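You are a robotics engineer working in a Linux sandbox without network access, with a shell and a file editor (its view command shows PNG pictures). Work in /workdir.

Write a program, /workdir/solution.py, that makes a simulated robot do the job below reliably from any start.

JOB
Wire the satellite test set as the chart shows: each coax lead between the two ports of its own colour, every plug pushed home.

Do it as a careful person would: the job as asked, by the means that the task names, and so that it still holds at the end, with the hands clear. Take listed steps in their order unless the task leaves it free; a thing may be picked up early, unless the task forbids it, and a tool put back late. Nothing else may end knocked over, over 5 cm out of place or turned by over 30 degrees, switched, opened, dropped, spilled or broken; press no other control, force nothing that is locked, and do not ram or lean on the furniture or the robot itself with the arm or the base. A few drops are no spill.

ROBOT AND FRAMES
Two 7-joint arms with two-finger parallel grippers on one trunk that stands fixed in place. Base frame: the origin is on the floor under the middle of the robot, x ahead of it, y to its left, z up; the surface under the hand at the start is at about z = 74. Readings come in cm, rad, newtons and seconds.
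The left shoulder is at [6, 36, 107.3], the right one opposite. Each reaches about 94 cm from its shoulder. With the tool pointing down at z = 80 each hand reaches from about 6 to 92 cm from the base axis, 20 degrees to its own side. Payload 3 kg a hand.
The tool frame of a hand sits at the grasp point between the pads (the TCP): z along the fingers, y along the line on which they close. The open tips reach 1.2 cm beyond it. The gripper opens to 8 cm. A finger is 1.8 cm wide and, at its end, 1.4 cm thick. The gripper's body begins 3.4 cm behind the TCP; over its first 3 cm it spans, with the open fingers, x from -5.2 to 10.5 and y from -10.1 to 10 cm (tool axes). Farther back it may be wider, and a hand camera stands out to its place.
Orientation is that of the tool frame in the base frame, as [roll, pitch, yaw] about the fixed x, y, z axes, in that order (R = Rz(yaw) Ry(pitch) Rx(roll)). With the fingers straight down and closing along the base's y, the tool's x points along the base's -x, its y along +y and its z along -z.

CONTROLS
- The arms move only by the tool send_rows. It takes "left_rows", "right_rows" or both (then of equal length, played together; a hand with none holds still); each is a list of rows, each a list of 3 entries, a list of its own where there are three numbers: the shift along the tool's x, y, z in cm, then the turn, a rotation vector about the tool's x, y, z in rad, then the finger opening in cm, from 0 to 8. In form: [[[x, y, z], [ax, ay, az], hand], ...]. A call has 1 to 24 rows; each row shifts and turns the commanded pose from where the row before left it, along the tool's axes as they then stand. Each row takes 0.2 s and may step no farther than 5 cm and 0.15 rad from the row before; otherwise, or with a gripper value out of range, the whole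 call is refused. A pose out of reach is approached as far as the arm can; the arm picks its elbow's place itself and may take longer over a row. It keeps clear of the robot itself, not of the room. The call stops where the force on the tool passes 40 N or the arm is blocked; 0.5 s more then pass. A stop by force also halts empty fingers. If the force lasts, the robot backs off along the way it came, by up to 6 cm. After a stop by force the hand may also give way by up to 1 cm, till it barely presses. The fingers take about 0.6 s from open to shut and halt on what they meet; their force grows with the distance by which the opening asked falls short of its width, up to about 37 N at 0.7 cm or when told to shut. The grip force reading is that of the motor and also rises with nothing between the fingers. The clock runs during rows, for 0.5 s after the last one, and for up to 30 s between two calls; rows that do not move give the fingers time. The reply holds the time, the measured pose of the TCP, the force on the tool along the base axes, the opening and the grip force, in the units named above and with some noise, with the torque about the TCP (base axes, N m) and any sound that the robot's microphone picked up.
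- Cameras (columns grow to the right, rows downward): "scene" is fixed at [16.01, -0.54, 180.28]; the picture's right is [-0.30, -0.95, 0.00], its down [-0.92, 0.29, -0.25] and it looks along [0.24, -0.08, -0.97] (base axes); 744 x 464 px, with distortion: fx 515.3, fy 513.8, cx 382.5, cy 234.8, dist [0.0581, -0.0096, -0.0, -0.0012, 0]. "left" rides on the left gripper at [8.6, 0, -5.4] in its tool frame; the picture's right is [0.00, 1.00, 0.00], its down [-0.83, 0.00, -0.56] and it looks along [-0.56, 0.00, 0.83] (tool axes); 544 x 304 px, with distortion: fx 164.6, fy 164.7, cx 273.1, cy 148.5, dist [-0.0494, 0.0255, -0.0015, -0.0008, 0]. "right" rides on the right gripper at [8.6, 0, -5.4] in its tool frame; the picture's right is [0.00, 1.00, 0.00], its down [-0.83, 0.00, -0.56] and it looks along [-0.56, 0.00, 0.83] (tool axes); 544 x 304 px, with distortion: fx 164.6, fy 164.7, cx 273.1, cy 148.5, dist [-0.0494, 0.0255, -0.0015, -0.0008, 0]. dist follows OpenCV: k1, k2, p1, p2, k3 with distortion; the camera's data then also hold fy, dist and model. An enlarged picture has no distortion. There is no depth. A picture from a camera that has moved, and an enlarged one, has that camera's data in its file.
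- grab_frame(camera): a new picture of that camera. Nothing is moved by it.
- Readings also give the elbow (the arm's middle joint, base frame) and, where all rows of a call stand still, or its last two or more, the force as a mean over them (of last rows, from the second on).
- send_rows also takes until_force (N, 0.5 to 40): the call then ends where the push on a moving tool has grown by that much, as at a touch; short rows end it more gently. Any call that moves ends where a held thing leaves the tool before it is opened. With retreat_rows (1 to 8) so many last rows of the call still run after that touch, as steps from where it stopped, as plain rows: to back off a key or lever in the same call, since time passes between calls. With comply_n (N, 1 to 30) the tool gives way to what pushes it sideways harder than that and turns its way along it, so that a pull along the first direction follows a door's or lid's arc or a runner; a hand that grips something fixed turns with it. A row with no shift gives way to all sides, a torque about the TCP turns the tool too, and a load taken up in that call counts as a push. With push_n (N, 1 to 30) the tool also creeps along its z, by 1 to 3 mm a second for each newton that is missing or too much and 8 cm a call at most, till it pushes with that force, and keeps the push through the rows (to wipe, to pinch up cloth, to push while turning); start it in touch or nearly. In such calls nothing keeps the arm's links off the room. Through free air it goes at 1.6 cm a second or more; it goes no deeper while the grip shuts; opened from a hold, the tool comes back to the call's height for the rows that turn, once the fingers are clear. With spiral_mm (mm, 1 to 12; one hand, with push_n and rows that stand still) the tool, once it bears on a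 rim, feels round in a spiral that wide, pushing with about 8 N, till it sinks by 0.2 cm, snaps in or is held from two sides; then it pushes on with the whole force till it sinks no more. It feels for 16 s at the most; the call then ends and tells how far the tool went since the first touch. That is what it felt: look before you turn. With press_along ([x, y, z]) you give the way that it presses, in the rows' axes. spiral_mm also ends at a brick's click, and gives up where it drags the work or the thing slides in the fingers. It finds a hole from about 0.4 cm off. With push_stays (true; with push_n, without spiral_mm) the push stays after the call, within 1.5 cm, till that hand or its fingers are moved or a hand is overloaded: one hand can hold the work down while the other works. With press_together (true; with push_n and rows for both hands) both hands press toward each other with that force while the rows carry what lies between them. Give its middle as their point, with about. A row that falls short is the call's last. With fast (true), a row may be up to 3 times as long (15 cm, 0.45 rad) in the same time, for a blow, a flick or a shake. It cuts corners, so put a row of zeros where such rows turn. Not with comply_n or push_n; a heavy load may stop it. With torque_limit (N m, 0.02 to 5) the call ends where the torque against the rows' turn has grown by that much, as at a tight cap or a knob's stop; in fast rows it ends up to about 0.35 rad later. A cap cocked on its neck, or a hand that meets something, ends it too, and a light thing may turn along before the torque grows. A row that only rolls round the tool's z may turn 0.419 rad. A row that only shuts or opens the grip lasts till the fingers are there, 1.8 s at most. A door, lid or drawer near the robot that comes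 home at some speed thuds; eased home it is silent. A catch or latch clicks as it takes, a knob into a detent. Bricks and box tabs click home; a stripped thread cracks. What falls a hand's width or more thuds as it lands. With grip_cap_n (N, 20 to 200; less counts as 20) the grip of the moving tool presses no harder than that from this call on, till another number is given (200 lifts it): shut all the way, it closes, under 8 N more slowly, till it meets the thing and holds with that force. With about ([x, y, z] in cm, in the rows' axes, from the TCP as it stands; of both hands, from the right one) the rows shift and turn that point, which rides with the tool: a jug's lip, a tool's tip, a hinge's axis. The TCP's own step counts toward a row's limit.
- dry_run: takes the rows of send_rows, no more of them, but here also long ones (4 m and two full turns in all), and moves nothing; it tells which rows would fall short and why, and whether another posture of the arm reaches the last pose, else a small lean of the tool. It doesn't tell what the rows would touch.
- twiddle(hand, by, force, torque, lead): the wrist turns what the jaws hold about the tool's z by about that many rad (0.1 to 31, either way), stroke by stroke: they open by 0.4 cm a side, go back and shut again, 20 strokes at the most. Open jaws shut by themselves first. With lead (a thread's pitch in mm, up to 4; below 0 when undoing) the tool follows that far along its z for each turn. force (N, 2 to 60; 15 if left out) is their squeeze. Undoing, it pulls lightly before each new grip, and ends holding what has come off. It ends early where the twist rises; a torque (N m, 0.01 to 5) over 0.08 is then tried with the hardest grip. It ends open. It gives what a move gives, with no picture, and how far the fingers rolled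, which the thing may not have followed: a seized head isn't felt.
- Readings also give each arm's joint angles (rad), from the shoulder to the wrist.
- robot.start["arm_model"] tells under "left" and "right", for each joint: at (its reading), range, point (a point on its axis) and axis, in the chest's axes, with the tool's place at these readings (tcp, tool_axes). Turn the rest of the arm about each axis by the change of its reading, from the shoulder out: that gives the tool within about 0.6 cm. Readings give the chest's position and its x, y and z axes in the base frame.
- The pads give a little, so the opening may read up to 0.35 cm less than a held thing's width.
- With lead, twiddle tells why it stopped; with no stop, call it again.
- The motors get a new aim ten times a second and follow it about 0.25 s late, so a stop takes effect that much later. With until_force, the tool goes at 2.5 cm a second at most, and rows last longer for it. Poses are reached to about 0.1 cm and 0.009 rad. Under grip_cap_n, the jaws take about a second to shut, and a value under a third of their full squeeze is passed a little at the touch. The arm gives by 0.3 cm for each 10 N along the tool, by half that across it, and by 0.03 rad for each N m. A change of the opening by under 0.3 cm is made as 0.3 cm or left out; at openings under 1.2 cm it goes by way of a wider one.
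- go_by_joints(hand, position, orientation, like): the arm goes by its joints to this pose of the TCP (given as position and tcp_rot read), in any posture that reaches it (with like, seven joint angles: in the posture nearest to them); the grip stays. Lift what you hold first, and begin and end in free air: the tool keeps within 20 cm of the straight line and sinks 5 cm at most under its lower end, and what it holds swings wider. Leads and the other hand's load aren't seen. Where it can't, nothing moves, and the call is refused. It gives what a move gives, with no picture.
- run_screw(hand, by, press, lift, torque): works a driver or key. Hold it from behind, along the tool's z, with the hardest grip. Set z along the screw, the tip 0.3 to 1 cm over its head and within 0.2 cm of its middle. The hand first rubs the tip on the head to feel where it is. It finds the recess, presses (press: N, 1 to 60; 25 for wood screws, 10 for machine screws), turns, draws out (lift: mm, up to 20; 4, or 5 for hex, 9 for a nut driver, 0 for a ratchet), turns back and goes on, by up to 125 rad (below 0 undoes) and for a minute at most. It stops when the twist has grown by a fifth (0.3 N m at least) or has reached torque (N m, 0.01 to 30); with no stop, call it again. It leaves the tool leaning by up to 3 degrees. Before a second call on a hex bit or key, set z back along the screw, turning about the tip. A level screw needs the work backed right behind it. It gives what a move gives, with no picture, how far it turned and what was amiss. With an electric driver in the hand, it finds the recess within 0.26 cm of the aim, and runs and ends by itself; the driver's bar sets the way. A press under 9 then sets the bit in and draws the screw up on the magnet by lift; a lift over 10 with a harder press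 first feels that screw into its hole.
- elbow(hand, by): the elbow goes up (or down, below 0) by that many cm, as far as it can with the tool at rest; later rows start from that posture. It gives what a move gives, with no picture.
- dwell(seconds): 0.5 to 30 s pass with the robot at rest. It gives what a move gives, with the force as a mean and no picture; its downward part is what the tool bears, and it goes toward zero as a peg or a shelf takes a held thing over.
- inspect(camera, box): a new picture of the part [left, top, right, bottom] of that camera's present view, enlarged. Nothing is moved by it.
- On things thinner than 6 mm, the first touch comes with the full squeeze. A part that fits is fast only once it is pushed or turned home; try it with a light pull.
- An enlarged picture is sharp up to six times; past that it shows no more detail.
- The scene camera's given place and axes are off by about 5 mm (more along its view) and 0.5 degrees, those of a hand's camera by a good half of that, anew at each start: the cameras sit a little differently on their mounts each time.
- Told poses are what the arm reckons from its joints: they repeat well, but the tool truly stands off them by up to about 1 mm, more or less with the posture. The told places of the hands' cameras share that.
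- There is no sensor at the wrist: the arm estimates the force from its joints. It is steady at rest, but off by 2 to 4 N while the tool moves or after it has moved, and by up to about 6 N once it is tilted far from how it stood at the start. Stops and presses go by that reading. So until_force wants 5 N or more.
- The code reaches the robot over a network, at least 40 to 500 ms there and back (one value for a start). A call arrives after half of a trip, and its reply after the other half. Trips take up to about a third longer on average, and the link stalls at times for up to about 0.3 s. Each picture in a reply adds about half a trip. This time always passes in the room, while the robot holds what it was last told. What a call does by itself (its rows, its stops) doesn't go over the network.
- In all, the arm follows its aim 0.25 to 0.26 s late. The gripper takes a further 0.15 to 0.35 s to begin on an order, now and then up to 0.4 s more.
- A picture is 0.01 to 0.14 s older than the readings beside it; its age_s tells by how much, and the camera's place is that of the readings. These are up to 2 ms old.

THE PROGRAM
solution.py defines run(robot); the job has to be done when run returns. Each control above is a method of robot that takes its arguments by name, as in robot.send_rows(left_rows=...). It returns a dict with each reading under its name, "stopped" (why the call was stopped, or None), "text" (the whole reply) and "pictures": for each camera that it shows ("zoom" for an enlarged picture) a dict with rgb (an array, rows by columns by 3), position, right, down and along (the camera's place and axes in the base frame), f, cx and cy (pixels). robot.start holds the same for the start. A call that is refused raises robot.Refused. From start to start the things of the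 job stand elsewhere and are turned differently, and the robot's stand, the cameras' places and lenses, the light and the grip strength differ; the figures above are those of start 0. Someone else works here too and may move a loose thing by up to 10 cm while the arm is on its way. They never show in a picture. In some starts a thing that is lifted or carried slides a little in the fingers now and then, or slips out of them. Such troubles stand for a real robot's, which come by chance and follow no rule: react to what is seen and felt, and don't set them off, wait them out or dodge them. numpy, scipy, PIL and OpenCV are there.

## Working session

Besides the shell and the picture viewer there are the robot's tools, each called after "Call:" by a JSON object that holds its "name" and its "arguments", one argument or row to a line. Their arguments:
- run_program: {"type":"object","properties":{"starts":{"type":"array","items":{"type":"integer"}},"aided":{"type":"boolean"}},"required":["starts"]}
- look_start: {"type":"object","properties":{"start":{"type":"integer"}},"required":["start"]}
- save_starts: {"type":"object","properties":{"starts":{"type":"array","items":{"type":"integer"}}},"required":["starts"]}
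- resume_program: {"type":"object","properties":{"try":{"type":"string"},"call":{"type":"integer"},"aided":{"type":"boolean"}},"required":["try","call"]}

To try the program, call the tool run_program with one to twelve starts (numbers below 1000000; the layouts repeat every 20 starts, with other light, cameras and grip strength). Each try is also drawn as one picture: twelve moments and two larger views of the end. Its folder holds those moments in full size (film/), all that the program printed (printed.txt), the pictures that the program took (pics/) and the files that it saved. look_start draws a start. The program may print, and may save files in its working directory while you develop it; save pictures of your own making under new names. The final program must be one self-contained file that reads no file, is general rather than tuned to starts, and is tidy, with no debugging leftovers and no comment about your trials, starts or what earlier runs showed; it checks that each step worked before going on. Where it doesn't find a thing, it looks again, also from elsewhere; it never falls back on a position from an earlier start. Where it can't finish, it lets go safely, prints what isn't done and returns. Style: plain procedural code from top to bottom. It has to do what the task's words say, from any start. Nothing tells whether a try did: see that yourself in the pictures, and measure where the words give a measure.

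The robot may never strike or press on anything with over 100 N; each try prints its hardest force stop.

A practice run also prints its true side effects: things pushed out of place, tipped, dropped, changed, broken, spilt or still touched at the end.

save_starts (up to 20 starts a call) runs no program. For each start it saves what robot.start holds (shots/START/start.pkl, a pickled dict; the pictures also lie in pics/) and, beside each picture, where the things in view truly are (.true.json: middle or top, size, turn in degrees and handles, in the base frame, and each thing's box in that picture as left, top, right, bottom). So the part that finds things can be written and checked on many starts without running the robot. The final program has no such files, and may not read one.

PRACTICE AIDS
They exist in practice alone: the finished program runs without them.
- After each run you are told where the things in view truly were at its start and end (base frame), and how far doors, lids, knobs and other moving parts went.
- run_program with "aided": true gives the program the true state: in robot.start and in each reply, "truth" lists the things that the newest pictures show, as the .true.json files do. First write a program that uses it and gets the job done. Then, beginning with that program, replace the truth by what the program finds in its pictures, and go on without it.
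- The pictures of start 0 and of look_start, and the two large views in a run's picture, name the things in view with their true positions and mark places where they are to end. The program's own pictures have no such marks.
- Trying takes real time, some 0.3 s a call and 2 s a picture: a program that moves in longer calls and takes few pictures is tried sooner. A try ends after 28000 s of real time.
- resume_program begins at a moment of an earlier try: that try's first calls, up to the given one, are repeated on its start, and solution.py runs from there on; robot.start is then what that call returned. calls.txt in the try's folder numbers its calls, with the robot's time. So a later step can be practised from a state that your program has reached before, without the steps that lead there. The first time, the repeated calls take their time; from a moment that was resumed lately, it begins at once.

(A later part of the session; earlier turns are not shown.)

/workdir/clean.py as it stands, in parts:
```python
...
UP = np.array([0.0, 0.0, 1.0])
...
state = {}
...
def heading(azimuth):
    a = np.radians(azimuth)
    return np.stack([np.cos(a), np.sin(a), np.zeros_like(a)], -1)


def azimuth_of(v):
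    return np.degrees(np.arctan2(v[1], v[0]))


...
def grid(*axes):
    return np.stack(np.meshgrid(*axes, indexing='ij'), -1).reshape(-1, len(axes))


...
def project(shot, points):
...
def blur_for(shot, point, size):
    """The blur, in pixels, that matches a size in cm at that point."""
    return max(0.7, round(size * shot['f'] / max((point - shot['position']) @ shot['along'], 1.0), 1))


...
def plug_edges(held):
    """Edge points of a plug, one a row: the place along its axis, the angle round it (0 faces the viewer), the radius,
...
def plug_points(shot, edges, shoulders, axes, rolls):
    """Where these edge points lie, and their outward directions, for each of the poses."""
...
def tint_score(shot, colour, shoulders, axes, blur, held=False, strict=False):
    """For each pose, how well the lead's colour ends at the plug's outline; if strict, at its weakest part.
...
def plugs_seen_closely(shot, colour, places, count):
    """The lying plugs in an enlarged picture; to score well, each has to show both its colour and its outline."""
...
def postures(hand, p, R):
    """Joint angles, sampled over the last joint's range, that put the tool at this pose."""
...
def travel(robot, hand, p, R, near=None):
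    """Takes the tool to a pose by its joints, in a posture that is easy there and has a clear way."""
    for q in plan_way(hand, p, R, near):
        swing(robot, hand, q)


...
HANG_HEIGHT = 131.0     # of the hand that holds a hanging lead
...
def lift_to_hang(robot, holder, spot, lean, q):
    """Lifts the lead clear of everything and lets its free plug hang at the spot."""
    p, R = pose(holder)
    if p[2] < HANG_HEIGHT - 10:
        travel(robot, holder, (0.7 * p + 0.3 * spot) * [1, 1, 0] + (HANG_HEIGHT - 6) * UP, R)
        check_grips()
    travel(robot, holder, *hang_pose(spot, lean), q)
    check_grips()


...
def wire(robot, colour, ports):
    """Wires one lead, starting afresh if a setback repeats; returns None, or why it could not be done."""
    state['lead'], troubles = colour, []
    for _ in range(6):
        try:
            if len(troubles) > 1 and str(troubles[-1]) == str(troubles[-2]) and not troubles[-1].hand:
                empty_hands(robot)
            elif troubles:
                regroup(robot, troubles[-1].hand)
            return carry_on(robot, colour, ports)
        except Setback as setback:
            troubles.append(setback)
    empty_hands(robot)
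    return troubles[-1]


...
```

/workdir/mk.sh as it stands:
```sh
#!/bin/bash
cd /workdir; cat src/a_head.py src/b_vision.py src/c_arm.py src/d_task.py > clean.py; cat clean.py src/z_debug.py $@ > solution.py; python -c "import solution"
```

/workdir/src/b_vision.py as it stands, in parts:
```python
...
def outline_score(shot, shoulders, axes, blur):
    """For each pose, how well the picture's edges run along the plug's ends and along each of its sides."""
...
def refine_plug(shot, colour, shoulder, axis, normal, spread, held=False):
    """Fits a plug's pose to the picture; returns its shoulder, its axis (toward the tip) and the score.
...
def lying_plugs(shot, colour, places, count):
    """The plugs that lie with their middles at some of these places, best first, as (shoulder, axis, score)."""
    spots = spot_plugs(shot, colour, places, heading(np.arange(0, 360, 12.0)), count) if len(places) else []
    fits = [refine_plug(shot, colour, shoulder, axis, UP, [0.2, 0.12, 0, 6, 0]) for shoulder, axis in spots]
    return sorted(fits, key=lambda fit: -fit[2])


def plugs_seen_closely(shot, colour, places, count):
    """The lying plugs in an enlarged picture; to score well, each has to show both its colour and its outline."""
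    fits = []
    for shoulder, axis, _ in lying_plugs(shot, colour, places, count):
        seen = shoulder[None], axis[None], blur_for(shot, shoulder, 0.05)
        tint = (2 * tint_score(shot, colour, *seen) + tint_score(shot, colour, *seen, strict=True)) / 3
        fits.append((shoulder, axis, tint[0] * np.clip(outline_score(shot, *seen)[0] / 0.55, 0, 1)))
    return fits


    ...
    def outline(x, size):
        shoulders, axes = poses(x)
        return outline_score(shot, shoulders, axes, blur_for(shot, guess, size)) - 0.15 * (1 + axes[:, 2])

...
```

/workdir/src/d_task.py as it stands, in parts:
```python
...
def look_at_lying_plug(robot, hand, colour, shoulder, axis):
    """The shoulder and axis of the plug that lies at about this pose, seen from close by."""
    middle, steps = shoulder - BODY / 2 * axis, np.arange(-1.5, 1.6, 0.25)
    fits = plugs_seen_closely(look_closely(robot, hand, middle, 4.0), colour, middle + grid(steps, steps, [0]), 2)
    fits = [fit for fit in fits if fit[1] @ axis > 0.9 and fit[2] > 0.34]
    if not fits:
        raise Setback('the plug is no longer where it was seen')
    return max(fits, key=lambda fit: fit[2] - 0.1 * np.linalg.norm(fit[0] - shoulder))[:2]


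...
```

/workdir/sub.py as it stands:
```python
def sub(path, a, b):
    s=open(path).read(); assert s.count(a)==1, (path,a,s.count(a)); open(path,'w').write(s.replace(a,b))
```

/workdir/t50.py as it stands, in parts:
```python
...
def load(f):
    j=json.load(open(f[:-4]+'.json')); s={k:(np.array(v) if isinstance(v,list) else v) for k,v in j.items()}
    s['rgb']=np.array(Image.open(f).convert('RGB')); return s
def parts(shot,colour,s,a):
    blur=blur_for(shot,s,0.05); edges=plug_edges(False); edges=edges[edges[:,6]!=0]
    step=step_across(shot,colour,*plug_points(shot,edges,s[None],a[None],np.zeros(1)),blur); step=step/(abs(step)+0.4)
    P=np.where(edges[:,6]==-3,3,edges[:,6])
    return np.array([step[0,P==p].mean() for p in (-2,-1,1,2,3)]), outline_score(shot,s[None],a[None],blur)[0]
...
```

```bash
cd /workdir && grep -E "found|plan pick|SETBACK|lying" runs/036_start41/log.txt | cut -c1-200; echo; grep -E "found|plan pick|SETBACK|lying" runs/036_start42/log.txt | cut -c1-200; cat /tmp/z_inj3.py; cat /tmp/z_fuzz.py; ls runs/036_start41/pics | head -80 | tr '\n' ' '
```

```text
[9 14s] found black [([60.9, 36.3, 74.7], -80, 0.54), ([65.5, 37.4, 74.7], -80, 0.44)]
[9 14s] plan pick left [60.9  36.34 74.69] -50.0 lean -80 at [60.54 38.31 75.54] width 2.8
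[11 26s] lying [61.26 36.4  74.69] -76
[18 37s] SETBACK black the lead slipped out of the left hand
[25 42s] found black [([66.7, 39.4, 74.7], -34, 0.43), ([62.8, 38.8, 74.7], -75, 0.34)]
[25 42s] plan pick left [66.73 39.38 74.69] shove lean 146 at [68.98 37.88 75.45] width 0
[27 53s] lying [66.95 39.24 74.69] -37
[40 64s] found black [([62.9, 42.2, 74.7], -31, 0.39)]
[40 64s] plan pick left [62.86 42.2  74.69] -50.0 lean -31 at [61.15 43.23 75.54] width 2.8
[42 92s] SETBACK black the plug is no longer where it was seen
[54 99s] found black [([62.9, 42.2, 74.7], -31, 0.33)]
[54 99s] plan pick left [62.87 42.18 74.69] shove lean 149 at [65.18 40.78 75.45] width 0
[56 129s] SETBACK black the plug is no longer where it was seen
[76 157s] found black [([62.8, 42.1, 74.7], -35, 0.35), ([62.5, 39.5, 74.7], -51, 0.31)]
[76 157s] plan pick left [62.55 39.47 74.69] shove lean 129 at [63.53 36.8  75.45] width 0
[78 178s] lying [62.89 39.46 74.69] -54
[112 248s] found black [([63.0, 42.4, 74.7], -48, 0.31)]
[112 248s] plan pick left [63.01 42.4  74.69] -50.0 lean -60 at [61.75 43.94 75.54] width 3.1999999999999997
[114 271s] lying [63.12 42.53 74.69] -47
[116 275s] SETBACK black the fingers came down on something
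[153 333s] found black [([63.2, 42.5, 74.7], -45, 0.28)]
[153 333s] plan pick left [63.16 42.5  74.69] 0 lean 135 at [62.29 43.36 75.45] width 2.8
[155 356s] lying [63.34 42.41 74.69] -46
[157 360s] SETBACK black the fingers came down on something
[193 416s] found black [([59.8, 42.5, 74.7], -78, 0.28)]
[193 416s] plan pick left [59.83 42.51 74.69] -50.0 lean -54 at [59.23 44.39 75.54] width 3.5999999999999996
[195 435s] lying [59.99 42.53 74.69] -78
[219 494s] push right MISSED lean 265.0 shoulder-aim [-0.02  0.03  0.98] ahead/aside of found [ 0.16 -0.02] F [-0.5, 0.8, 2.7]
[221 497s] push right MISSED lean 265.0 shoulder-aim [-0.   -0.01  0.98] ahead/aside of found [ 0.38 -0.  ] F [0.3, 2.1, 3.0]
[223 501s] push right MISSED lean 265.0 shoulder-aim [0.1  0.1  0.88] ahead/aside of found [-0.1   0.09] F [-0.2, 0.3, 3.2]
[227 503s] SETBACK black the plug in the right hand could not be pushed home
[236 522s] SETBACK white the lead slipped out of the right hand
[243 528s] found white [([43.1, -12.7, 74.7], 67, 0.74), ([47.5, -14.5, 74.7], 67, 0.73)]
[243 528s] plan pick right [ 47.49 -14.55  74.69] -50.0 lean 79 at [ 46.81 -16.42  75.54] width 3.1999999999999997
[245 539s] lying [ 47.42 -14.51  74.69] 67
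[269 596s] push right HOME lean 245.0 shoulder-aim [ 0.03 -0.02 -0.04] ahead/aside of found [0.19 0.03] F [-0.5, -0.9, 1.8]
[278 612s] push left HOME lean 120.0 shoulder-aim [0.01 0.01 0.04] ahead/aside of found [ 0.2  -0.02] F [2.2, -0.2, 2.5]
[301 647s] found black [([51.1, 9.9, 75.9], 134, 0.52)]
[301 647s] plan pick right [51.08  9.88 75.89] 0 lean -46 at [51.92  9.   76.65] width 2.8
[303 666s] SETBACK black the plug is no longer where it was seen
[325 701s] found black [([51.1, 9.9, 75.9], 134, 0.45)]
[325 701s] plan pick left [51.06  9.89 75.89] shove lean 134 at [50.04 12.23 76.84] width 0
[327 716s] SETBACK black the plug is no longer where it was seen

[9 12s] found black [([62.3, 35.5, 74.7], -78, 0.57), ([57.6, 34.4, 74.7], -82, 0.57)]
[9 12s] plan pick left [62.29 35.51 74.69] -50.0 lean -78 at [61.86 37.46 75.54] width 2.8
[11 25s] lying [62.92 35.59 74.69] -73
[21 48s] SETBACK black injected
[30 80s] SETBACK black injected
[46 109s] found black [([49.9, 30.8, 74.7], -108, 0.58)]
[46 109s] plan pick left [49.88 30.84 74.69] -50.0 lean -108 at [50.48 32.75 75.54] width 2.8
[48 124s] lying [50.07 30.84 74.69] -107
[50 129s] SETBACK black the fingers came down on something
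[58 135s] found black [([50.3, 30.8, 74.7], -104, 0.49)]
[58 135s] plan pick left [50.27 30.77 74.69] -50.0 lean -104 at [50.74 32.72 75.54] width 2.8
[60 146s] lying [50.54 30.8  74.69] -103
[62 150s] SETBACK black the fingers came down on something
[75 156s] found black [([50.7, 30.7, 74.7], -100, 0.35), ([46.9, 56.9, 74.7], 122, 0.29)]
[75 156s] plan pick left [46.94 56.92 74.69] -50.0 lean 122 at [47.99 55.21 75.54] width 2.8
[77 192s] lying [47.15 57.21 74.69] 110
[95 232s] SETBACK black the plug in the left hand could not be pushed home
[102 248s] REFUSED go_by_joints it found no way there; nothing moved
[123 309s] push right HOME lean 220.0 shoulder-aim [0.07 0.11 0.07] ahead/aside of found [ 0.07 -0.04] F [-0.4, 0.4, 2.3]
[132 325s] push left HOME lean 115.0 shoulder-aim [ 0.05  0.   -0.01] ahead/aside of found [ 0.17 -0.04] F [1.3, -0.6, -1.1]
[139 332s] found white [([47.0, -15.3, 74.7], 86, 0.72), ([42.3, -14.9, 74.7], 86, 0.71)]
[139 332s] plan pick right [ 47.04 -15.28  74.69] -50.0 lean 86 at [ 46.89 -17.27  75.54] width 2.8
[141 344s] lying [ 47.3  -15.12  74.69] 85
[151 371s] SETBACK white injected
[160 394s] SETBACK white injected
[175 422s] found white [([52.3, -10.7, 74.7], 62, 0.67)]
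[175 422s] plan pick right [ 52.34 -10.68  74.69] -50.0 lean 74 at [ 51.49 -12.48  75.54] width 3.1999999999999997
[177 434s] lying [ 52.55 -10.54  74.69] 61
[199 498s] SETBACK white the plug in the right hand could not be pushed home
[215 540s] SETBACK white the right hand was held up (None)
[230 580s] SETBACK white the right hand was held up (None)
[246 606s] found white [([46.5, 34.7, 74.7], 11, 0.8)]
[246 606s] plan pick left [46.48 34.73 74.69] -20 lean -145 at [45.63 34.74 75.69] width 3.5999999999999996
[248 616s] lying [46.6  34.78 74.69] 11
[250 620s] SETBACK white the fingers came down on something
[259 626s] found white [([46.5, 34.6, 74.7], 10, 0.74)]
[259 626s] plan pick left [46.48 34.65 74.69] shove lean 10 at [48.98 36.02 75.45] width 0
[261 642s] lying [46.67 34.9  74.69] 11
[263 646s] SETBACK white the fingers came down on something
[270 654s] found white [([46.5, 34.6, 74.7], 10, 0.68)]
[270 654s] plan pick left [46.52 34.62 74.69] shove lean -170 at [49.02 35.99 75.45] width 0
[272 666s] lying [46.54 34.77 74.69] 10
[274 669s] SETBACK white the fingers came down on something
[281 675s] found white [([46.5, 34.6, 74.7], 10, 0.62)]
[281 675s] plan pick left [46.5  34.63 74.69] -20 lean -146 at [45.64 34.65 75.69] width 3.5999999999999996
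[283 686s] lying [46.6  34.74 74.69] 10
[285 689s] SETBACK white the fingers came down on something

# fault injection
_modes = {50.41: 'drop', 56.8: 'lay', 55.63: 'drop', 51.47: 'drop', 45.0: 'lay', 39.95: 'drop', 38.05: 'lay', 57.16: 'drop', 45.37: 'drop', 50.34: 'lay', 51.39: 'lay', 44.09: 'dropcarry'}
_inj = {'n': 0}
def _mode(r, robot):
    x = robot.start['left_position'][0]; _inj['mode'] = _modes[min(_modes, key=lambda k: abs(k - x))]; _log('END', 'mode', _inj['mode'])
_wrap('calibrate', _mode)
def _only(r, shots, board):
    for c in list(r):
        if c not in ('black', 'white'): del r[c]
_wrap('pair_ports', _only)
_wrap('pick', lambda r, robot, c: _inj.update(picker=[h for h in HANDS if state['grip'][h]][0]))
def _once(k):
    k = (k, state['lead']); new = k not in _inj; _inj[k] = 1; return new
_ctp = carry_to_ports
def carry_to_ports(robot, *a):
    _ctp(robot, *a)
    if _inj['mode'] == 'rehang' and _once('r'): raise BadGrip(_inj['picker'])
    if _inj['mode'] == 'dropcarry' and _once('r'):
        move(robot, _inj['picker'], width=3); check_grips()
_ins = insert
def insert(robot, hand, colour, port):
    if _inj['mode'] == 'unplug' and hand == 'left' and _once('u'):
        measure_port(robot, hand, port, *plan_insertion(hand, port, state['grip'][hand], joints(hand))[:2]); raise BadGrip(hand)
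    return _ins(robot, hand, colour, port)
_lth = lift_to_hang
def lift_to_hang(robot, holder, *a):
    if _inj['mode'] == 'drop' and _once('d'):
        move(robot, holder, pose(holder)[0] + 22 * UP); move(robot, holder, width=3); check_grips()
    _lth(robot, holder, *a)
_fhp = find_hanging_plug
def find_hanging_plug(*a):
    r = _fhp(*a)
    if _inj['mode'] == 'lay' and (_once('a') or _once('b')): raise Setback('injected')
    return r

_fz = {'rng': None, 'n': 0, 'first': True, 'off': {}}
def _roll(p):
    if _fz['rng'] is None: _fz['rng'] = np.random.default_rng(int(abs(pose('left')[0].sum() * 1000)) + int(state['offset']['left'][0] * 1e6) % 1000)
    hit = state.get('lead') and _fz['n'] < 7 and _fz['rng'].random() < p
    _fz['n'] += bool(hit)
    return hit
def _fail_after(name, p, text):
    f = globals()[name]
    def g(*a, **k):
        r = f(*a, **k)
        if (name == 'look_at_lying_plug' and _fz.pop('first', None)) or _roll(p): raise Setback('injected ' + text)
        return r
    globals()[name] = g
def _fail_before(name, p, text):
    f = globals()[name]
    def g(*a, **k):
        if _roll(p): raise Setback('injected ' + text + ' from ' + _sys._getframe(1).f_code.co_name)
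        return f(*a, **k)
    globals()[name] = g
_fail_after('look_at_lying_plug', 0.1, 'moved')
_fail_after('go_down_at_plug', 0.1, 'came down')
_fail_after('reach', 0.02, 'held up')
_fail_before('travel', 0.04, 'no way')
_fail_after('measure_port', 0.06, 'hidden')
_fail_after('find_hanging_plug', 0.08, 'not seen')
000_left.json 000_left.png 000_right.json 000_right.png 000_scene.json 000_scene.png 003_left.json 003_left.png 004_right.json 004_right.png 008_left.json 008_left.png 009_right.json 009_right.png 010_zoom.json 010_zoom.png 014_zoom.json 014_zoom.png 029_left.json 029_left.png 030_right.json 030_right.png 031_zoom.json 031_zoom.png 034_zoom.json 034_zoom.png 042_left.json 042_left.png 043_right.json 043_right.png 045_zoom.json 045_zoom.png 046_zoom.json 046_zoom.png 048_zoom.json 048_zoom.png 049_zoom.json 049_zoom.png 051_zoom.json 051_zoom.png 052_zoom.json 052_zoom.png 056_zoom.json 056_zoom.png 062_left.json 062_left.png 063_right.json 063_right.png 064_zoom.json 064_zoom.png 066_zoom.json 066_zoom.png 067_zoom.json 067_zoom.png 069_zoom.json 069_zoom.png 070_zoom.json 070_zoom.png 072_zoom.json 072_zoom.png 075_zoom.json 075_zoom.png 080_left.json 080_left.png 082_right.json 082_right.png 083_zoom.json 083_zoom.png 084_zoom.json 084_zoom.png 086_zoom.json 086_zoom.png 087_zoom.json 087_zoom.png 088_zoom.json 088_zoom.png 092_left.json 092_left.png 093_right.json 093_right.png 
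```

```bash
cd /workdir && cat > t60.py <<'EOF'
from t50 import *
np.set_printoptions(precision=2,suppress=True,linewidth=200)
import glob
fs=sorted(glob.glob('runs/036_start41/pics/3[2-9]*_zoom.png')); print([f[-12:-9] for f in fs])
for f,c,z in (('056',(62.0,42.8),74.69),('075',(62.0,42.8),74.69),('350',(51.9,9.0),75.89),('378',(51.9,9.0),75.89)):
    try: shot=load('runs/036_start41/pics/'+f+'_zoom.png')
    except Exception as e: print(e); continue
    st=np.arange(-1.5,1.6,.25)
    for s,a,q in plugs_seen_closely(shot,'black',grid(c[0]+st,c[1]+st,[z]),2):
        p,o=parts(shot,'black',s,a); b=blur_for(shot,s,0.05)
        print(f,s,round(azimuth_of(a)),round(q,2),'whole',tint_score(shot,'black',s[None],a[None],b),p,round(o,2))
EOF
python t60.py
```

```text
['320', '321', '329', '330', '333', '334', '335', '336', '337', '338', '339', '344', '346', '347', '348', '350', '361', '362', '364', '365', '366', '371', '372', '373', '375']
056 [62.23 41.3  74.69] -46 0.12 whole [0.25] [0.67 0.16 0.12 0.1  0.22] 0.32
056 [62.21 42.81 74.69] -31 0.08 whole [0.24] [0.6  0.08 0.33 0.15 0.07] 0.25
075 [63.06 42.08 74.69] -28 0.06 whole [0.19] [ 0.15  0.12  0.11 -0.03  0.51] 0.25
075 [62.08 42.47 74.69] -35 0.07 whole [0.25] [0.47 0.28 0.12 0.41 0.01] 0.23
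350 [51.   10.22 75.89] 133 0.24 whole [0.44] [0.21 0.25 0.62 0.31 0.73] 0.35
350 [50.37 11.22 75.89] 123 0.02 whole [0.23] [-0.13  0.23  0.4   0.41  0.25] 0.04
[Errno 2] No such file or directory: 'runs/036_start41/pics/378_zoom.json'
```

```bash
cd /workdir && cat > t61.py <<'EOF'
from t50 import *
ims=[]
for f,c,z in (('056',(61.8,42.8),74.69),('075',(61.8,42.8),74.69),('350',(51.9,9.0),75.89),('375',(51.9,9.0),75.89)):
    shot=load('runs/036_start41/pics/'+f+'_zoom.png')
    im=np.clip(255*(shot['rgb']/255.)**0.6,0,255).astype(np.uint8)
    st=np.arange(-2.5,2.6,.25)
    for s,a,q in plugs_seen_closely(shot,'black',grid(c[0]+st,c[1]+st,[z]),3):
        print(f,s.round(2),round(azimuth_of(a)),round(q,2), shot['position'].round(1))
        if q>0.1:
            for u in project(shot,plug_points(shot,plug_edges(False),s[None],a[None],np.zeros(1))[0][0]): cv2.circle(im,tuple(int(v) for v in u),1,(255,255,0),-1)
    ims.append(im)
Image.fromarray(np.vstack([np.hstack(ims[:2]),np.hstack(ims[2:])])).save('/tmp/m.png')
EOF
python t61.py
```

```text
056 [62.9  39.52 74.69] -52 0.5 [62.3 42.6 92.6]
056 [60.92 43.37 74.69] -36 0.19 [62.3 42.6 92.6]
056 [62.28 41.24 74.69] -46 0.12 [62.3 42.6 92.6]
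075 [62.71 39.54 74.69] -54 0.31 [57.8 45.2 87.8]
075 [62.08 42.47 74.69] -35 0.07 [57.8 45.2 87.8]
075 [63.05 42.22 74.69] -31 0.1 [57.8 45.2 87.8]
350 [51.   10.22 75.89] 133 0.24 [57.9  2.8 89.1]
350 [48.9   6.53 75.89] 179 0.11 [57.9  2.8 89.1]
350 [53.51  6.71 75.89] -2 0.04 [57.9  2.8 89.1]
375 [50.9   9.99 75.89] 133 0.19 [45.2 17.1 91.4]
375 [53.83  7.41 75.89] -33 0.03 [45.2 17.1 91.4]
375 [54.66  9.15 75.89] 66 0.06 [45.2 17.1 91.4]
```

View /tmp/m.png

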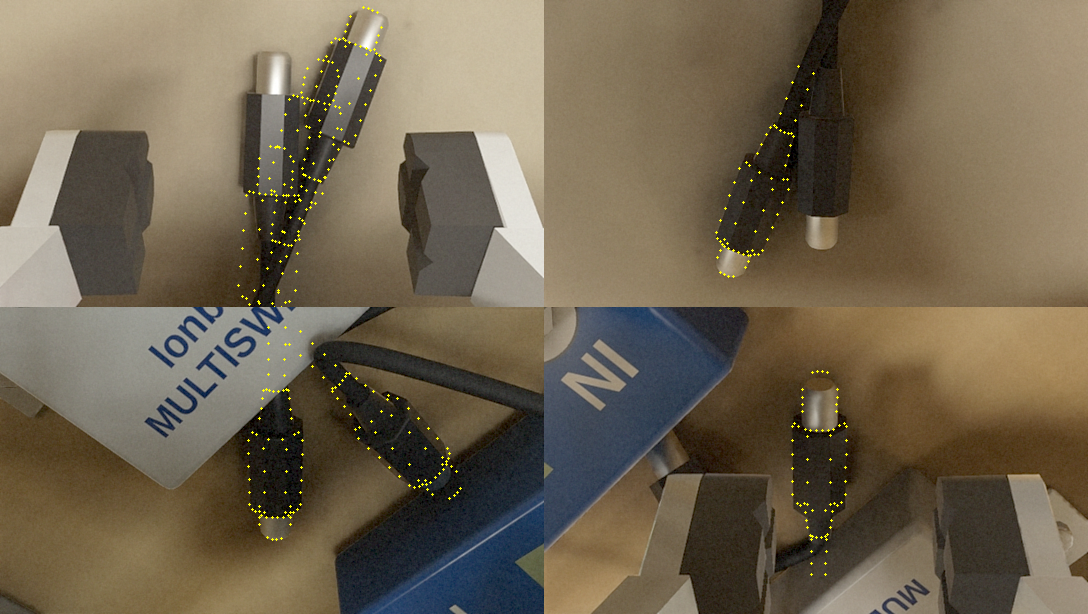

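```bash
cd /workdir && head -30 runs/031_start100/calls.txt; nproc; ls runs/031_start100/pics | grep png | head -30 | tr '\n' ' '; cat runs/031_start100/pics/010_zoom.json | head -c 900
```

```text
1 1.7 s go_by_joints
2 3.3 s go_by_joints
3 3.5 s grab_frame
4 3.7 s grab_frame
5 7.9 s go_by_joints
6 9.2 s go_by_joints
7 9.4 s grab_frame
8 10.7 s grab_frame
9 12.4 s inspect
10 16.5 s go_by_joints
11 16.7 s inspect
12 18.4 s send_rows
13 19.8 s send_rows
14 21.1 s send_rows
15 22.2 s send_rows
16 23.7 s send_rows
17 25.8 s go_by_joints
18 30.4 s go_by_joints
19 33.8 s go_by_joints
20 39.5 s dwell
21 39.7 s inspect
22 44.1 s send_rows
23 44.2 s inspect
24 46.7 s send_rows
25 46.9 s inspect
26 49.0 s send_rows
27 49.1 s inspect
28 51.5 s send_rows
29 51.6 s inspect
30 54.5 s send_rows
2
000_left.png 000_right.png 000_scene.png 003_left.png 004_right.png 008_left.png 009_right.png 010_zoom.png 013_zoom.png 026_zoom.png 028_zoom.png 031_zoom.png 033_zoom.png 035_zoom.png 041_zoom.png 042_zoom.png 044_zoom.png 045_zoom.png 058_zoom.png 059_zoom.png 069_left.png 070_right.png 071_zoom.png 074_zoom.png 087_zoom.png 090_zoom.png 092_zoom.png 097_zoom.png 098_zoom.png 100_zoom.png {"position": [36.57, 17.07, 112.12], "right": [0.002, 1.0, -0.0032], "down": [0.873, -0.0001, 0.4877], "along": [0.4877, -0.0038, -0.873], "f": 897.8, "cx": 313.8, "cy": 205.7, "age_s": 0.032}
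```

```bash
cd /workdir && ./mk.sh && cat > t62.py <<'EOF'
from t50 import *
import pickle
from multiprocessing import Pool
COL=['yellow','red','green','black','white']
def closes(run):
    out=[]
    for f in sorted(glob.glob(run+'/pics/*_zoom.json')):
        j=json.load(open(f)); p=np.array(j['position'])
        if 84<p[2]<94:
            d=np.array(j['along'])+np.array(j['right'])*(272-j['cx'])/j['f']+np.array(j['down'])*(152-j['cy'])/j['f']
            t=(74.69-p[2])/d[2]
            if 0<t<24 and j['f']<520 and d[2]<-0.5: out.append((f[:-5]+'.png',p+t*d,j['f']))
    return out
def job(a):
    f,m,_=a; shot=load(f); st=np.arange(-1.5,1.6,.25); r={}
    for c in COL:
        fits=plugs_seen_closely(shot,c,m+grid(st,st,[0]),2)
        s,ax,q=max(fits,key=lambda x:x[2])
        r[c]=(q,tint_score(shot,c,s[None],ax[None],blur_for(shot,s,0.05))[0])
    return f,r
if __name__=='__main__':
    runs=sorted(glob.glob('runs/03[12]_start*'))
    jobs=[a for r in runs for a in closes(r)]
    print(len(jobs),[len(closes(r)) for r in runs], [round(a[2]) for a in jobs[:20]])
    if len(sys.argv)>1:
        R=Pool(2).map(job,jobs); pickle.dump(R,open('/tmp/closes.pkl','wb'))
EOF
python t62.py
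```

```text
1 [0, 0, 0, 0, 0, 0, 0, 0, 0, 0, 1, 0, 0, 0, 0, 0, 0, 0, 0, 0] [459]
```

```bash
cd /workdir && python - <<'EOF'
import json,glob,numpy as np
for f in sorted(glob.glob('runs/031_start100/pics/*_zoom.json'))[:30]:
    j=json.load(open(f)); p=np.array(j['position'])
    d=np.array(j['along'])+np.array(j['right'])*(272-j['cx'])/j['f']+np.array(j['down'])*(152-j['cy'])/j['f']
    t=(74.69-p[2])/d[2]
    print(f[-13:],p,j['f'],d.round(2),round(t,1))
EOF
```

```text
010_zoom.json [ 36.57  17.07 112.12] 897.8 [ 0.44 -0.05 -0.9 ] 41.5
013_zoom.json [55.19 15.92 92.57] 645.4 [ 0.01  0.03 -1.05] 17.1
026_zoom.json [42.66  0.42 95.76] 419.1 [0.44 0.96 0.2 ] -102.9
028_zoom.json [ 42.45   4.99 101.33] 485.4 [ 0.41  0.91 -0.11] 248.4
031_zoom.json [44.32  3.73 95.83] 454.3 [0.43 0.97 0.25] -84.3
033_zoom.json [ 45.35   4.11 101.36] 480.1 [ 0.41  0.91 -0.11] 237.9
035_zoom.json [46.23  4.65 95.79] 456.6 [0.43 0.97 0.26] -82.6
041_zoom.json [48.66 12.29 98.4 ] 540.3 [ 0.34 -0.99  0.15] -158.9
042_zoom.json [ 51.2  -18.99  98.45] 550.6 [0.79 0.68 0.13] -180.6
044_zoom.json [ 51.48 -18.99  83.2 ] 884.2 [ 0.7   0.62 -0.49] 17.5
045_zoom.json [ 51.48 -19.01  83.22] 547.1 [0.78 0.69 0.16] -53.2
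058_zoom.json [50.15 11.74 86.1 ] 893.4 [ 0.23 -0.88 -0.52] 22.0
059_zoom.json [50.15 11.74 86.12] 540.3 [ 0.26 -1.01  0.12] -94.9
071_zoom.json [ 36.57  17.08 112.01] 976.4 [ 0.59 -0.08 -0.82] 45.7
074_zoom.json [59.71 16.   92.54] 645.4 [ 0.01  0.02 -1.05] 17.1
087_zoom.json [42.65  0.41 95.84] 421.2 [0.43 0.96 0.2 ] -105.3
090_zoom.json [ 45.34   4.17 101.12] 482.4 [ 0.4   0.91 -0.1 ] 259.3
092_zoom.json [45.27  4.06 95.83] 454.3 [0.43 0.97 0.24] -86.6
097_zoom.json [57.45 10.73 98.31] 543.7 [ 0.26 -1.01  0.15] -157.7
098_zoom.json [ 51.35 -22.54  98.46] 550.6 [0.79 0.69 0.13] -178.6
100_zoom.json [ 51.63 -22.47  82.58] 848.5 [ 0.72  0.64 -0.45] 17.5
101_zoom.json [ 51.62 -22.47  82.6 ] 543.7 [0.77 0.68 0.22] -35.3
111_zoom.json [57.28 11.71 86.34] 902.6 [ 0.23 -0.88 -0.54] 21.7
112_zoom.json [57.29 11.73 86.37] 537.0 [ 0.26 -1.01  0.1 ] -122.4
123_zoom.json [ 36.62 -37.   112.18] 989.0 [ 0.56  0.04 -0.83] 45.0
125_zoom.json [ 66.71 -33.73  92.68] 660.2 [ 0.02 -0.02 -1.05] 17.2
137_zoom.json [ 47.81 -18.63  95.77] 413.4 [ 0.18 -1.04  0.21] -100.1
140_zoom.json [ 50.68 -23.62 101.94] 472.2 [ 0.16 -0.98 -0.11] 254.0
142_zoom.json [ 50.68 -23.83  96.55] 447.3 [ 0.18 -1.05  0.25] -86.6
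146_zoom.json [48.91  5.17 98.51] 530.4 [ 0.35 -0.99  0.14] -165.7
```

```bash
cd /workdir && sed -i "s/if 0<t<24 and j\['f'\]<520 and d\[2\]<-0.5/if 0<t<24 and j['f']<760 and d[2]<-0.9/" t62.py && time python t62.py go && python - <<'EOF'
import pickle,numpy as np
R=pickle.load(open('/tmp/closes.pkl','rb'))
T={};W={}
for f,r in R:
    c=max(r,key=lambda c:r[c][0]); T.setdefault(c,[]).append((*r[c],f[5:]))
    for o in r:
        if o!=c: W.setdefault((o,c),[]).append(r[o])
for c,v in T.items():
    print(c,len(v),'q',np.sort([x[0] for x in v])[:4].round(2),'whole',np.sort([x[1] for x in v])[:4].round(2), sorted(v)[0][2])
for k,v in W.items():
    v=np.array(v)
    if v[:,0].max()>0.12: print('seek',k[0],'on',k[1],'q max',v[:,0].max().round(2),'whole max',v[:,1].max().round(2),'whole where q>.17',v[v[:,0]>0.17,1].max(initial=0).round(2))
EOF
```

```text
101 [5, 5, 5, 5, 5, 5, 5, 5, 5, 5, 6, 5, 5, 5, 5, 5, 5, 5, 5, 5] [645, 645, 660, 650, 660, 636, 640, 645, 636, 649, 627, 631, 655, 627, 660, 636, 636, 631, 636, 631]
red 20 q [0.7  0.73 0.73 0.74] whole [0.73 0.74 0.76 0.76] 032_start112/pics/013_zoom.png
black 20 q [0.49 0.62 0.64 0.65] whole [0.58 0.65 0.66 0.67] 031_start104/pics/071_zoom.png
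yellow 21 q [0.65 0.67 0.67 0.7 ] whole [0.7  0.7  0.72 0.75] 032_start110/pics/133_zoom.png
green 20 q [0.75 0.77 0.78 0.78] whole [0.76 0.79 0.79 0.8 ] 032_start112/pics/182_zoom.png
white 20 q [0.52 0.58 0.62 0.63] whole [0.68 0.69 0.7  0.71] 031_start103/pics/215_zoom.png
seek green on black q max 0.15 whole max 0.18 whole where q>.17 0.0
seek white on black q max 0.16 whole max 0.46 whole where q>.17 0.0
seek green on white q max 0.33 whole max 0.34 whole where q>.17 0.34
real	3m45.288s
user	6m57.810s
sys	0m12.915s
```

```bash
cd /workdir && cp -r src src_v7 && python - <<'EOF'
from sub import sub
sub('src/b_vision.py','''    """The lying plugs in an enlarged picture; to score well, each has to show both its colour and its outline."""
    fits = []
    for shoulder, axis, _ in lying_plugs(shot, colour, places, count):
        seen = shoulder[None], axis[None], blur_for(shot, shoulder, 0.05)
        tint = (2 * tint_score(shot, colour, *seen) + tint_score(shot, colour, *seen, strict=True)) / 3
        fits.append((shoulder, axis, tint[0] * np.clip(outline_score(shot, *seen)[0] / 0.55, 0, 1)))
    return fits
''','''    """The lying plugs of this colour in an enlarged picture; to score well, each also has to show its outline."""
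    fits = []
    for shoulder, axis, _ in lying_plugs(shot, colour, places, count):
        seen = shoulder[None], axis[None], blur_for(shot, shoulder, 0.05)
        whole, weakest = [tint_score(shot, colour, *seen, strict=strict)[0] for strict in (False, True)]
        if whole > 0.38:
            fits.append((shoulder, axis, (2 * whole + weakest) / 3 * np.clip(outline_score(shot, *seen)[0] / 0.55, 0, 1)))
    return fits
''')
sub('src/d_task.py','middle + grid(steps, steps, [0]), 2)','middle + grid(steps, steps, [0]), 4)')
sub('src/d_task.py','fit[2] > 0.34]','fit[2] > 0.18]')
EOF
./mk.sh; cat > t63.py <<'EOF'
from t50 import *
np.set_printoptions(precision=2,suppress=True,linewidth=200)
for f,c,z in (('056',(61.8,42.8),74.69),('075',(61.8,42.8),74.69),('350',(51.9,9.0),75.89),('375',(51.9,9.0),75.89)):
    shot=load('runs/036_start41/pics/'+f+'_zoom.png')
    st=np.arange(-1.5,1.6,.25)
    for s,a,q in plugs_seen_closely(shot,'black',grid(c[0]+st,c[1]+st,[z]),4): print(f,s,round(azimuth_of(a)),round(q,2))
    if f<'1':
      for az in (-31,):
        for dx in (0,0.5,1):
          s,a,q=refine_plug(shot,'black',np.array([62.9,42.2,74.69])+dx*heading(az),heading(az),UP,[0.3,.2,0,6,0]); print('  direct',s,azimuth_of(a),q,parts(shot,'black',s,a))
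EOF
python t63.py
```

```text
  direct [63.11 42.25 74.69] -32.318102403857175 0.14795735817539887 (array([ 0.03, -0.04,  0.61,  0.47,  0.61], dtype=float32), np.float64(0.44548390634024115))
  direct [63.11 42.25 74.69] -32.301102629032506 0.14328582836305598 (array([ 0.04, -0.04,  0.62,  0.47,  0.61], dtype=float32), np.float64(0.446050969030099))
  direct [63.11 42.25 74.69] -32.268323509797305 0.14237815425409195 (array([ 0.05, -0.04,  0.62,  0.47,  0.61], dtype=float32), np.float64(0.44684029651065155))
  direct [63.01 42.17 74.69] -32.58964450719758 0.044451045404327705 (array([ 0.28, -0.2 ,  0.42,  0.53,  0.73], dtype=float32), np.float64(0.43239561635852053))
  direct [63.01 42.17 74.69] -32.60689987876849 0.04441857186507392 (array([ 0.27, -0.2 ,  0.42,  0.54,  0.73], dtype=float32), np.float64(0.43441688763480446))
  direct [63.01 42.17 74.69] -32.60599951085984 0.04418668392837863 (array([ 0.27, -0.2 ,  0.42,  0.54,  0.73], dtype=float32), np.float64(0.4318334494635757))
350 [51.   10.22 75.89] 133 0.24
375 [50.9   9.99 75.89] 133 0.19
```

```bash
cd /workdir && python - <<'EOF'
from sub import sub
sub('src/d_task.py','middle + grid(steps, steps, [0]), 4)','middle + grid(steps, steps, [0]), 2)')
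sub('src/d_task.py','''    for _ in range(6):
        try:
            if len(troubles) > 1''','''    while len(troubles) < (12 if any(state['grip'].values()) else 6):
        try:
            if len(troubles) > 1''')
sub('src/d_task.py','''        travel(robot, holder, (0.7 * p + 0.3 * spot) * [1, 1, 0] + (HANG_HEIGHT - 6) * UP, R)
''','''        stops = [(0.7 * p + 0.3 * spot) * [1, 1, 0] + (HANG_HEIGHT - below) * UP for below in (6, 12, 18, 24)]
        travel(robot, holder, next((stop for stop in stops if len(postures(holder, stop, R))), stops[0]), R)
''')
EOF
./mk.sh; cp clean.py solution.py; cp clean.py final_v2.py; awk 'length>130' solution.py; python -m pyflakes solution.py 2>&1 | head; diff final_v1.py solution.py; md5sum solution.py
```

```text
python3.13: No module named pyflakes
338c338
<     parts = np.where(edges[:, 6] == -3, 3, edges[:, 6]) * strict
---
>     parts = np.where(abs(edges[:, 6]) == 1, edges[:, 6], abs(edges[:, 6])) * strict
431a432,442
> def plugs_seen_closely(shot, colour, places, count):
>     """The lying plugs of this colour in an enlarged picture; to score well, each also has to show its outline."""
>     fits = []
>     for shoulder, axis, _ in lying_plugs(shot, colour, places, count):
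>         seen = shoulder[None], axis[None], blur_for(shot, shoulder, 0.05)
>         whole, weakest = [tint_score(shot, colour, *seen, strict=strict)[0] for strict in (False, True)]
>         if whole > 0.38:
>             fits.append((shoulder, axis, (2 * whole + weakest) / 3 * np.clip(outline_score(shot, *seen)[0] / 0.55, 0, 1)))
>     return fits
> 
> 
903c914
<         fits = lying_plugs(close, colour, resting_places(close, shoulder, 7, raised), 4)
---
>         fits = plugs_seen_closely(close, colour, resting_places(close, shoulder, 7, raised), 4)
1004,1005c1015,1016
<     fits = lying_plugs(look_closely(robot, hand, middle, 4.0), colour, middle + grid(steps, steps, [0]), 2)
<     fits = [fit for fit in fits if fit[1] @ axis > 0.9 and fit[2] > 0.25]
---
>     fits = plugs_seen_closely(look_closely(robot, hand, middle, 4.0), colour, middle + grid(steps, steps, [0]), 2)
>     fits = [fit for fit in fits if fit[1] @ axis > 0.9 and fit[2] > 0.18]
1077c1088,1089
<         travel(robot, holder, (0.7 * p + 0.3 * spot) * [1, 1, 0] + (HANG_HEIGHT - 6) * UP, R)
---
>         stops = [(0.7 * p + 0.3 * spot) * [1, 1, 0] + (HANG_HEIGHT - below) * UP for below in (6, 12, 18, 24)]
>         travel(robot, holder, next((stop for stop in stops if len(postures(holder, stop, R))), stops[0]), R)
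1228c1240
<     move(robot, hand, width=max(2.4, opening(hand)))
---
>     move(robot, hand, width=np.clip(opening(hand), 2.4, 8.0))
1335c1347
<     for _ in range(6):
---
>     while len(troubles) < (12 if any(state['grip'].values()) else 6):
1380,1381c1392,1394
<                   'grip': dict.fromkeys(HANDS), 'width': dict.fromkeys(HANDS, 8.0), 'chance': np.random.default_rng(1),
<                   'board': np.array([150.0, 50, 0]), 'chart': np.array([300.0, 0, 0])})
---
>                   'grip': dict.fromkeys(HANDS), 'width': dict.fromkeys(HANDS, 8.0), 'chance': np.random.default_rng(1)})
>     # Till the survey has found them, the board and the chart count as being far out of the arms' way.
>     state.update({'board': np.array([150.0, 50, 0]), 'chart': np.array([300.0, 0, 0])})
a42693c2ee05fa03226f9240833fe363  solution.py
```

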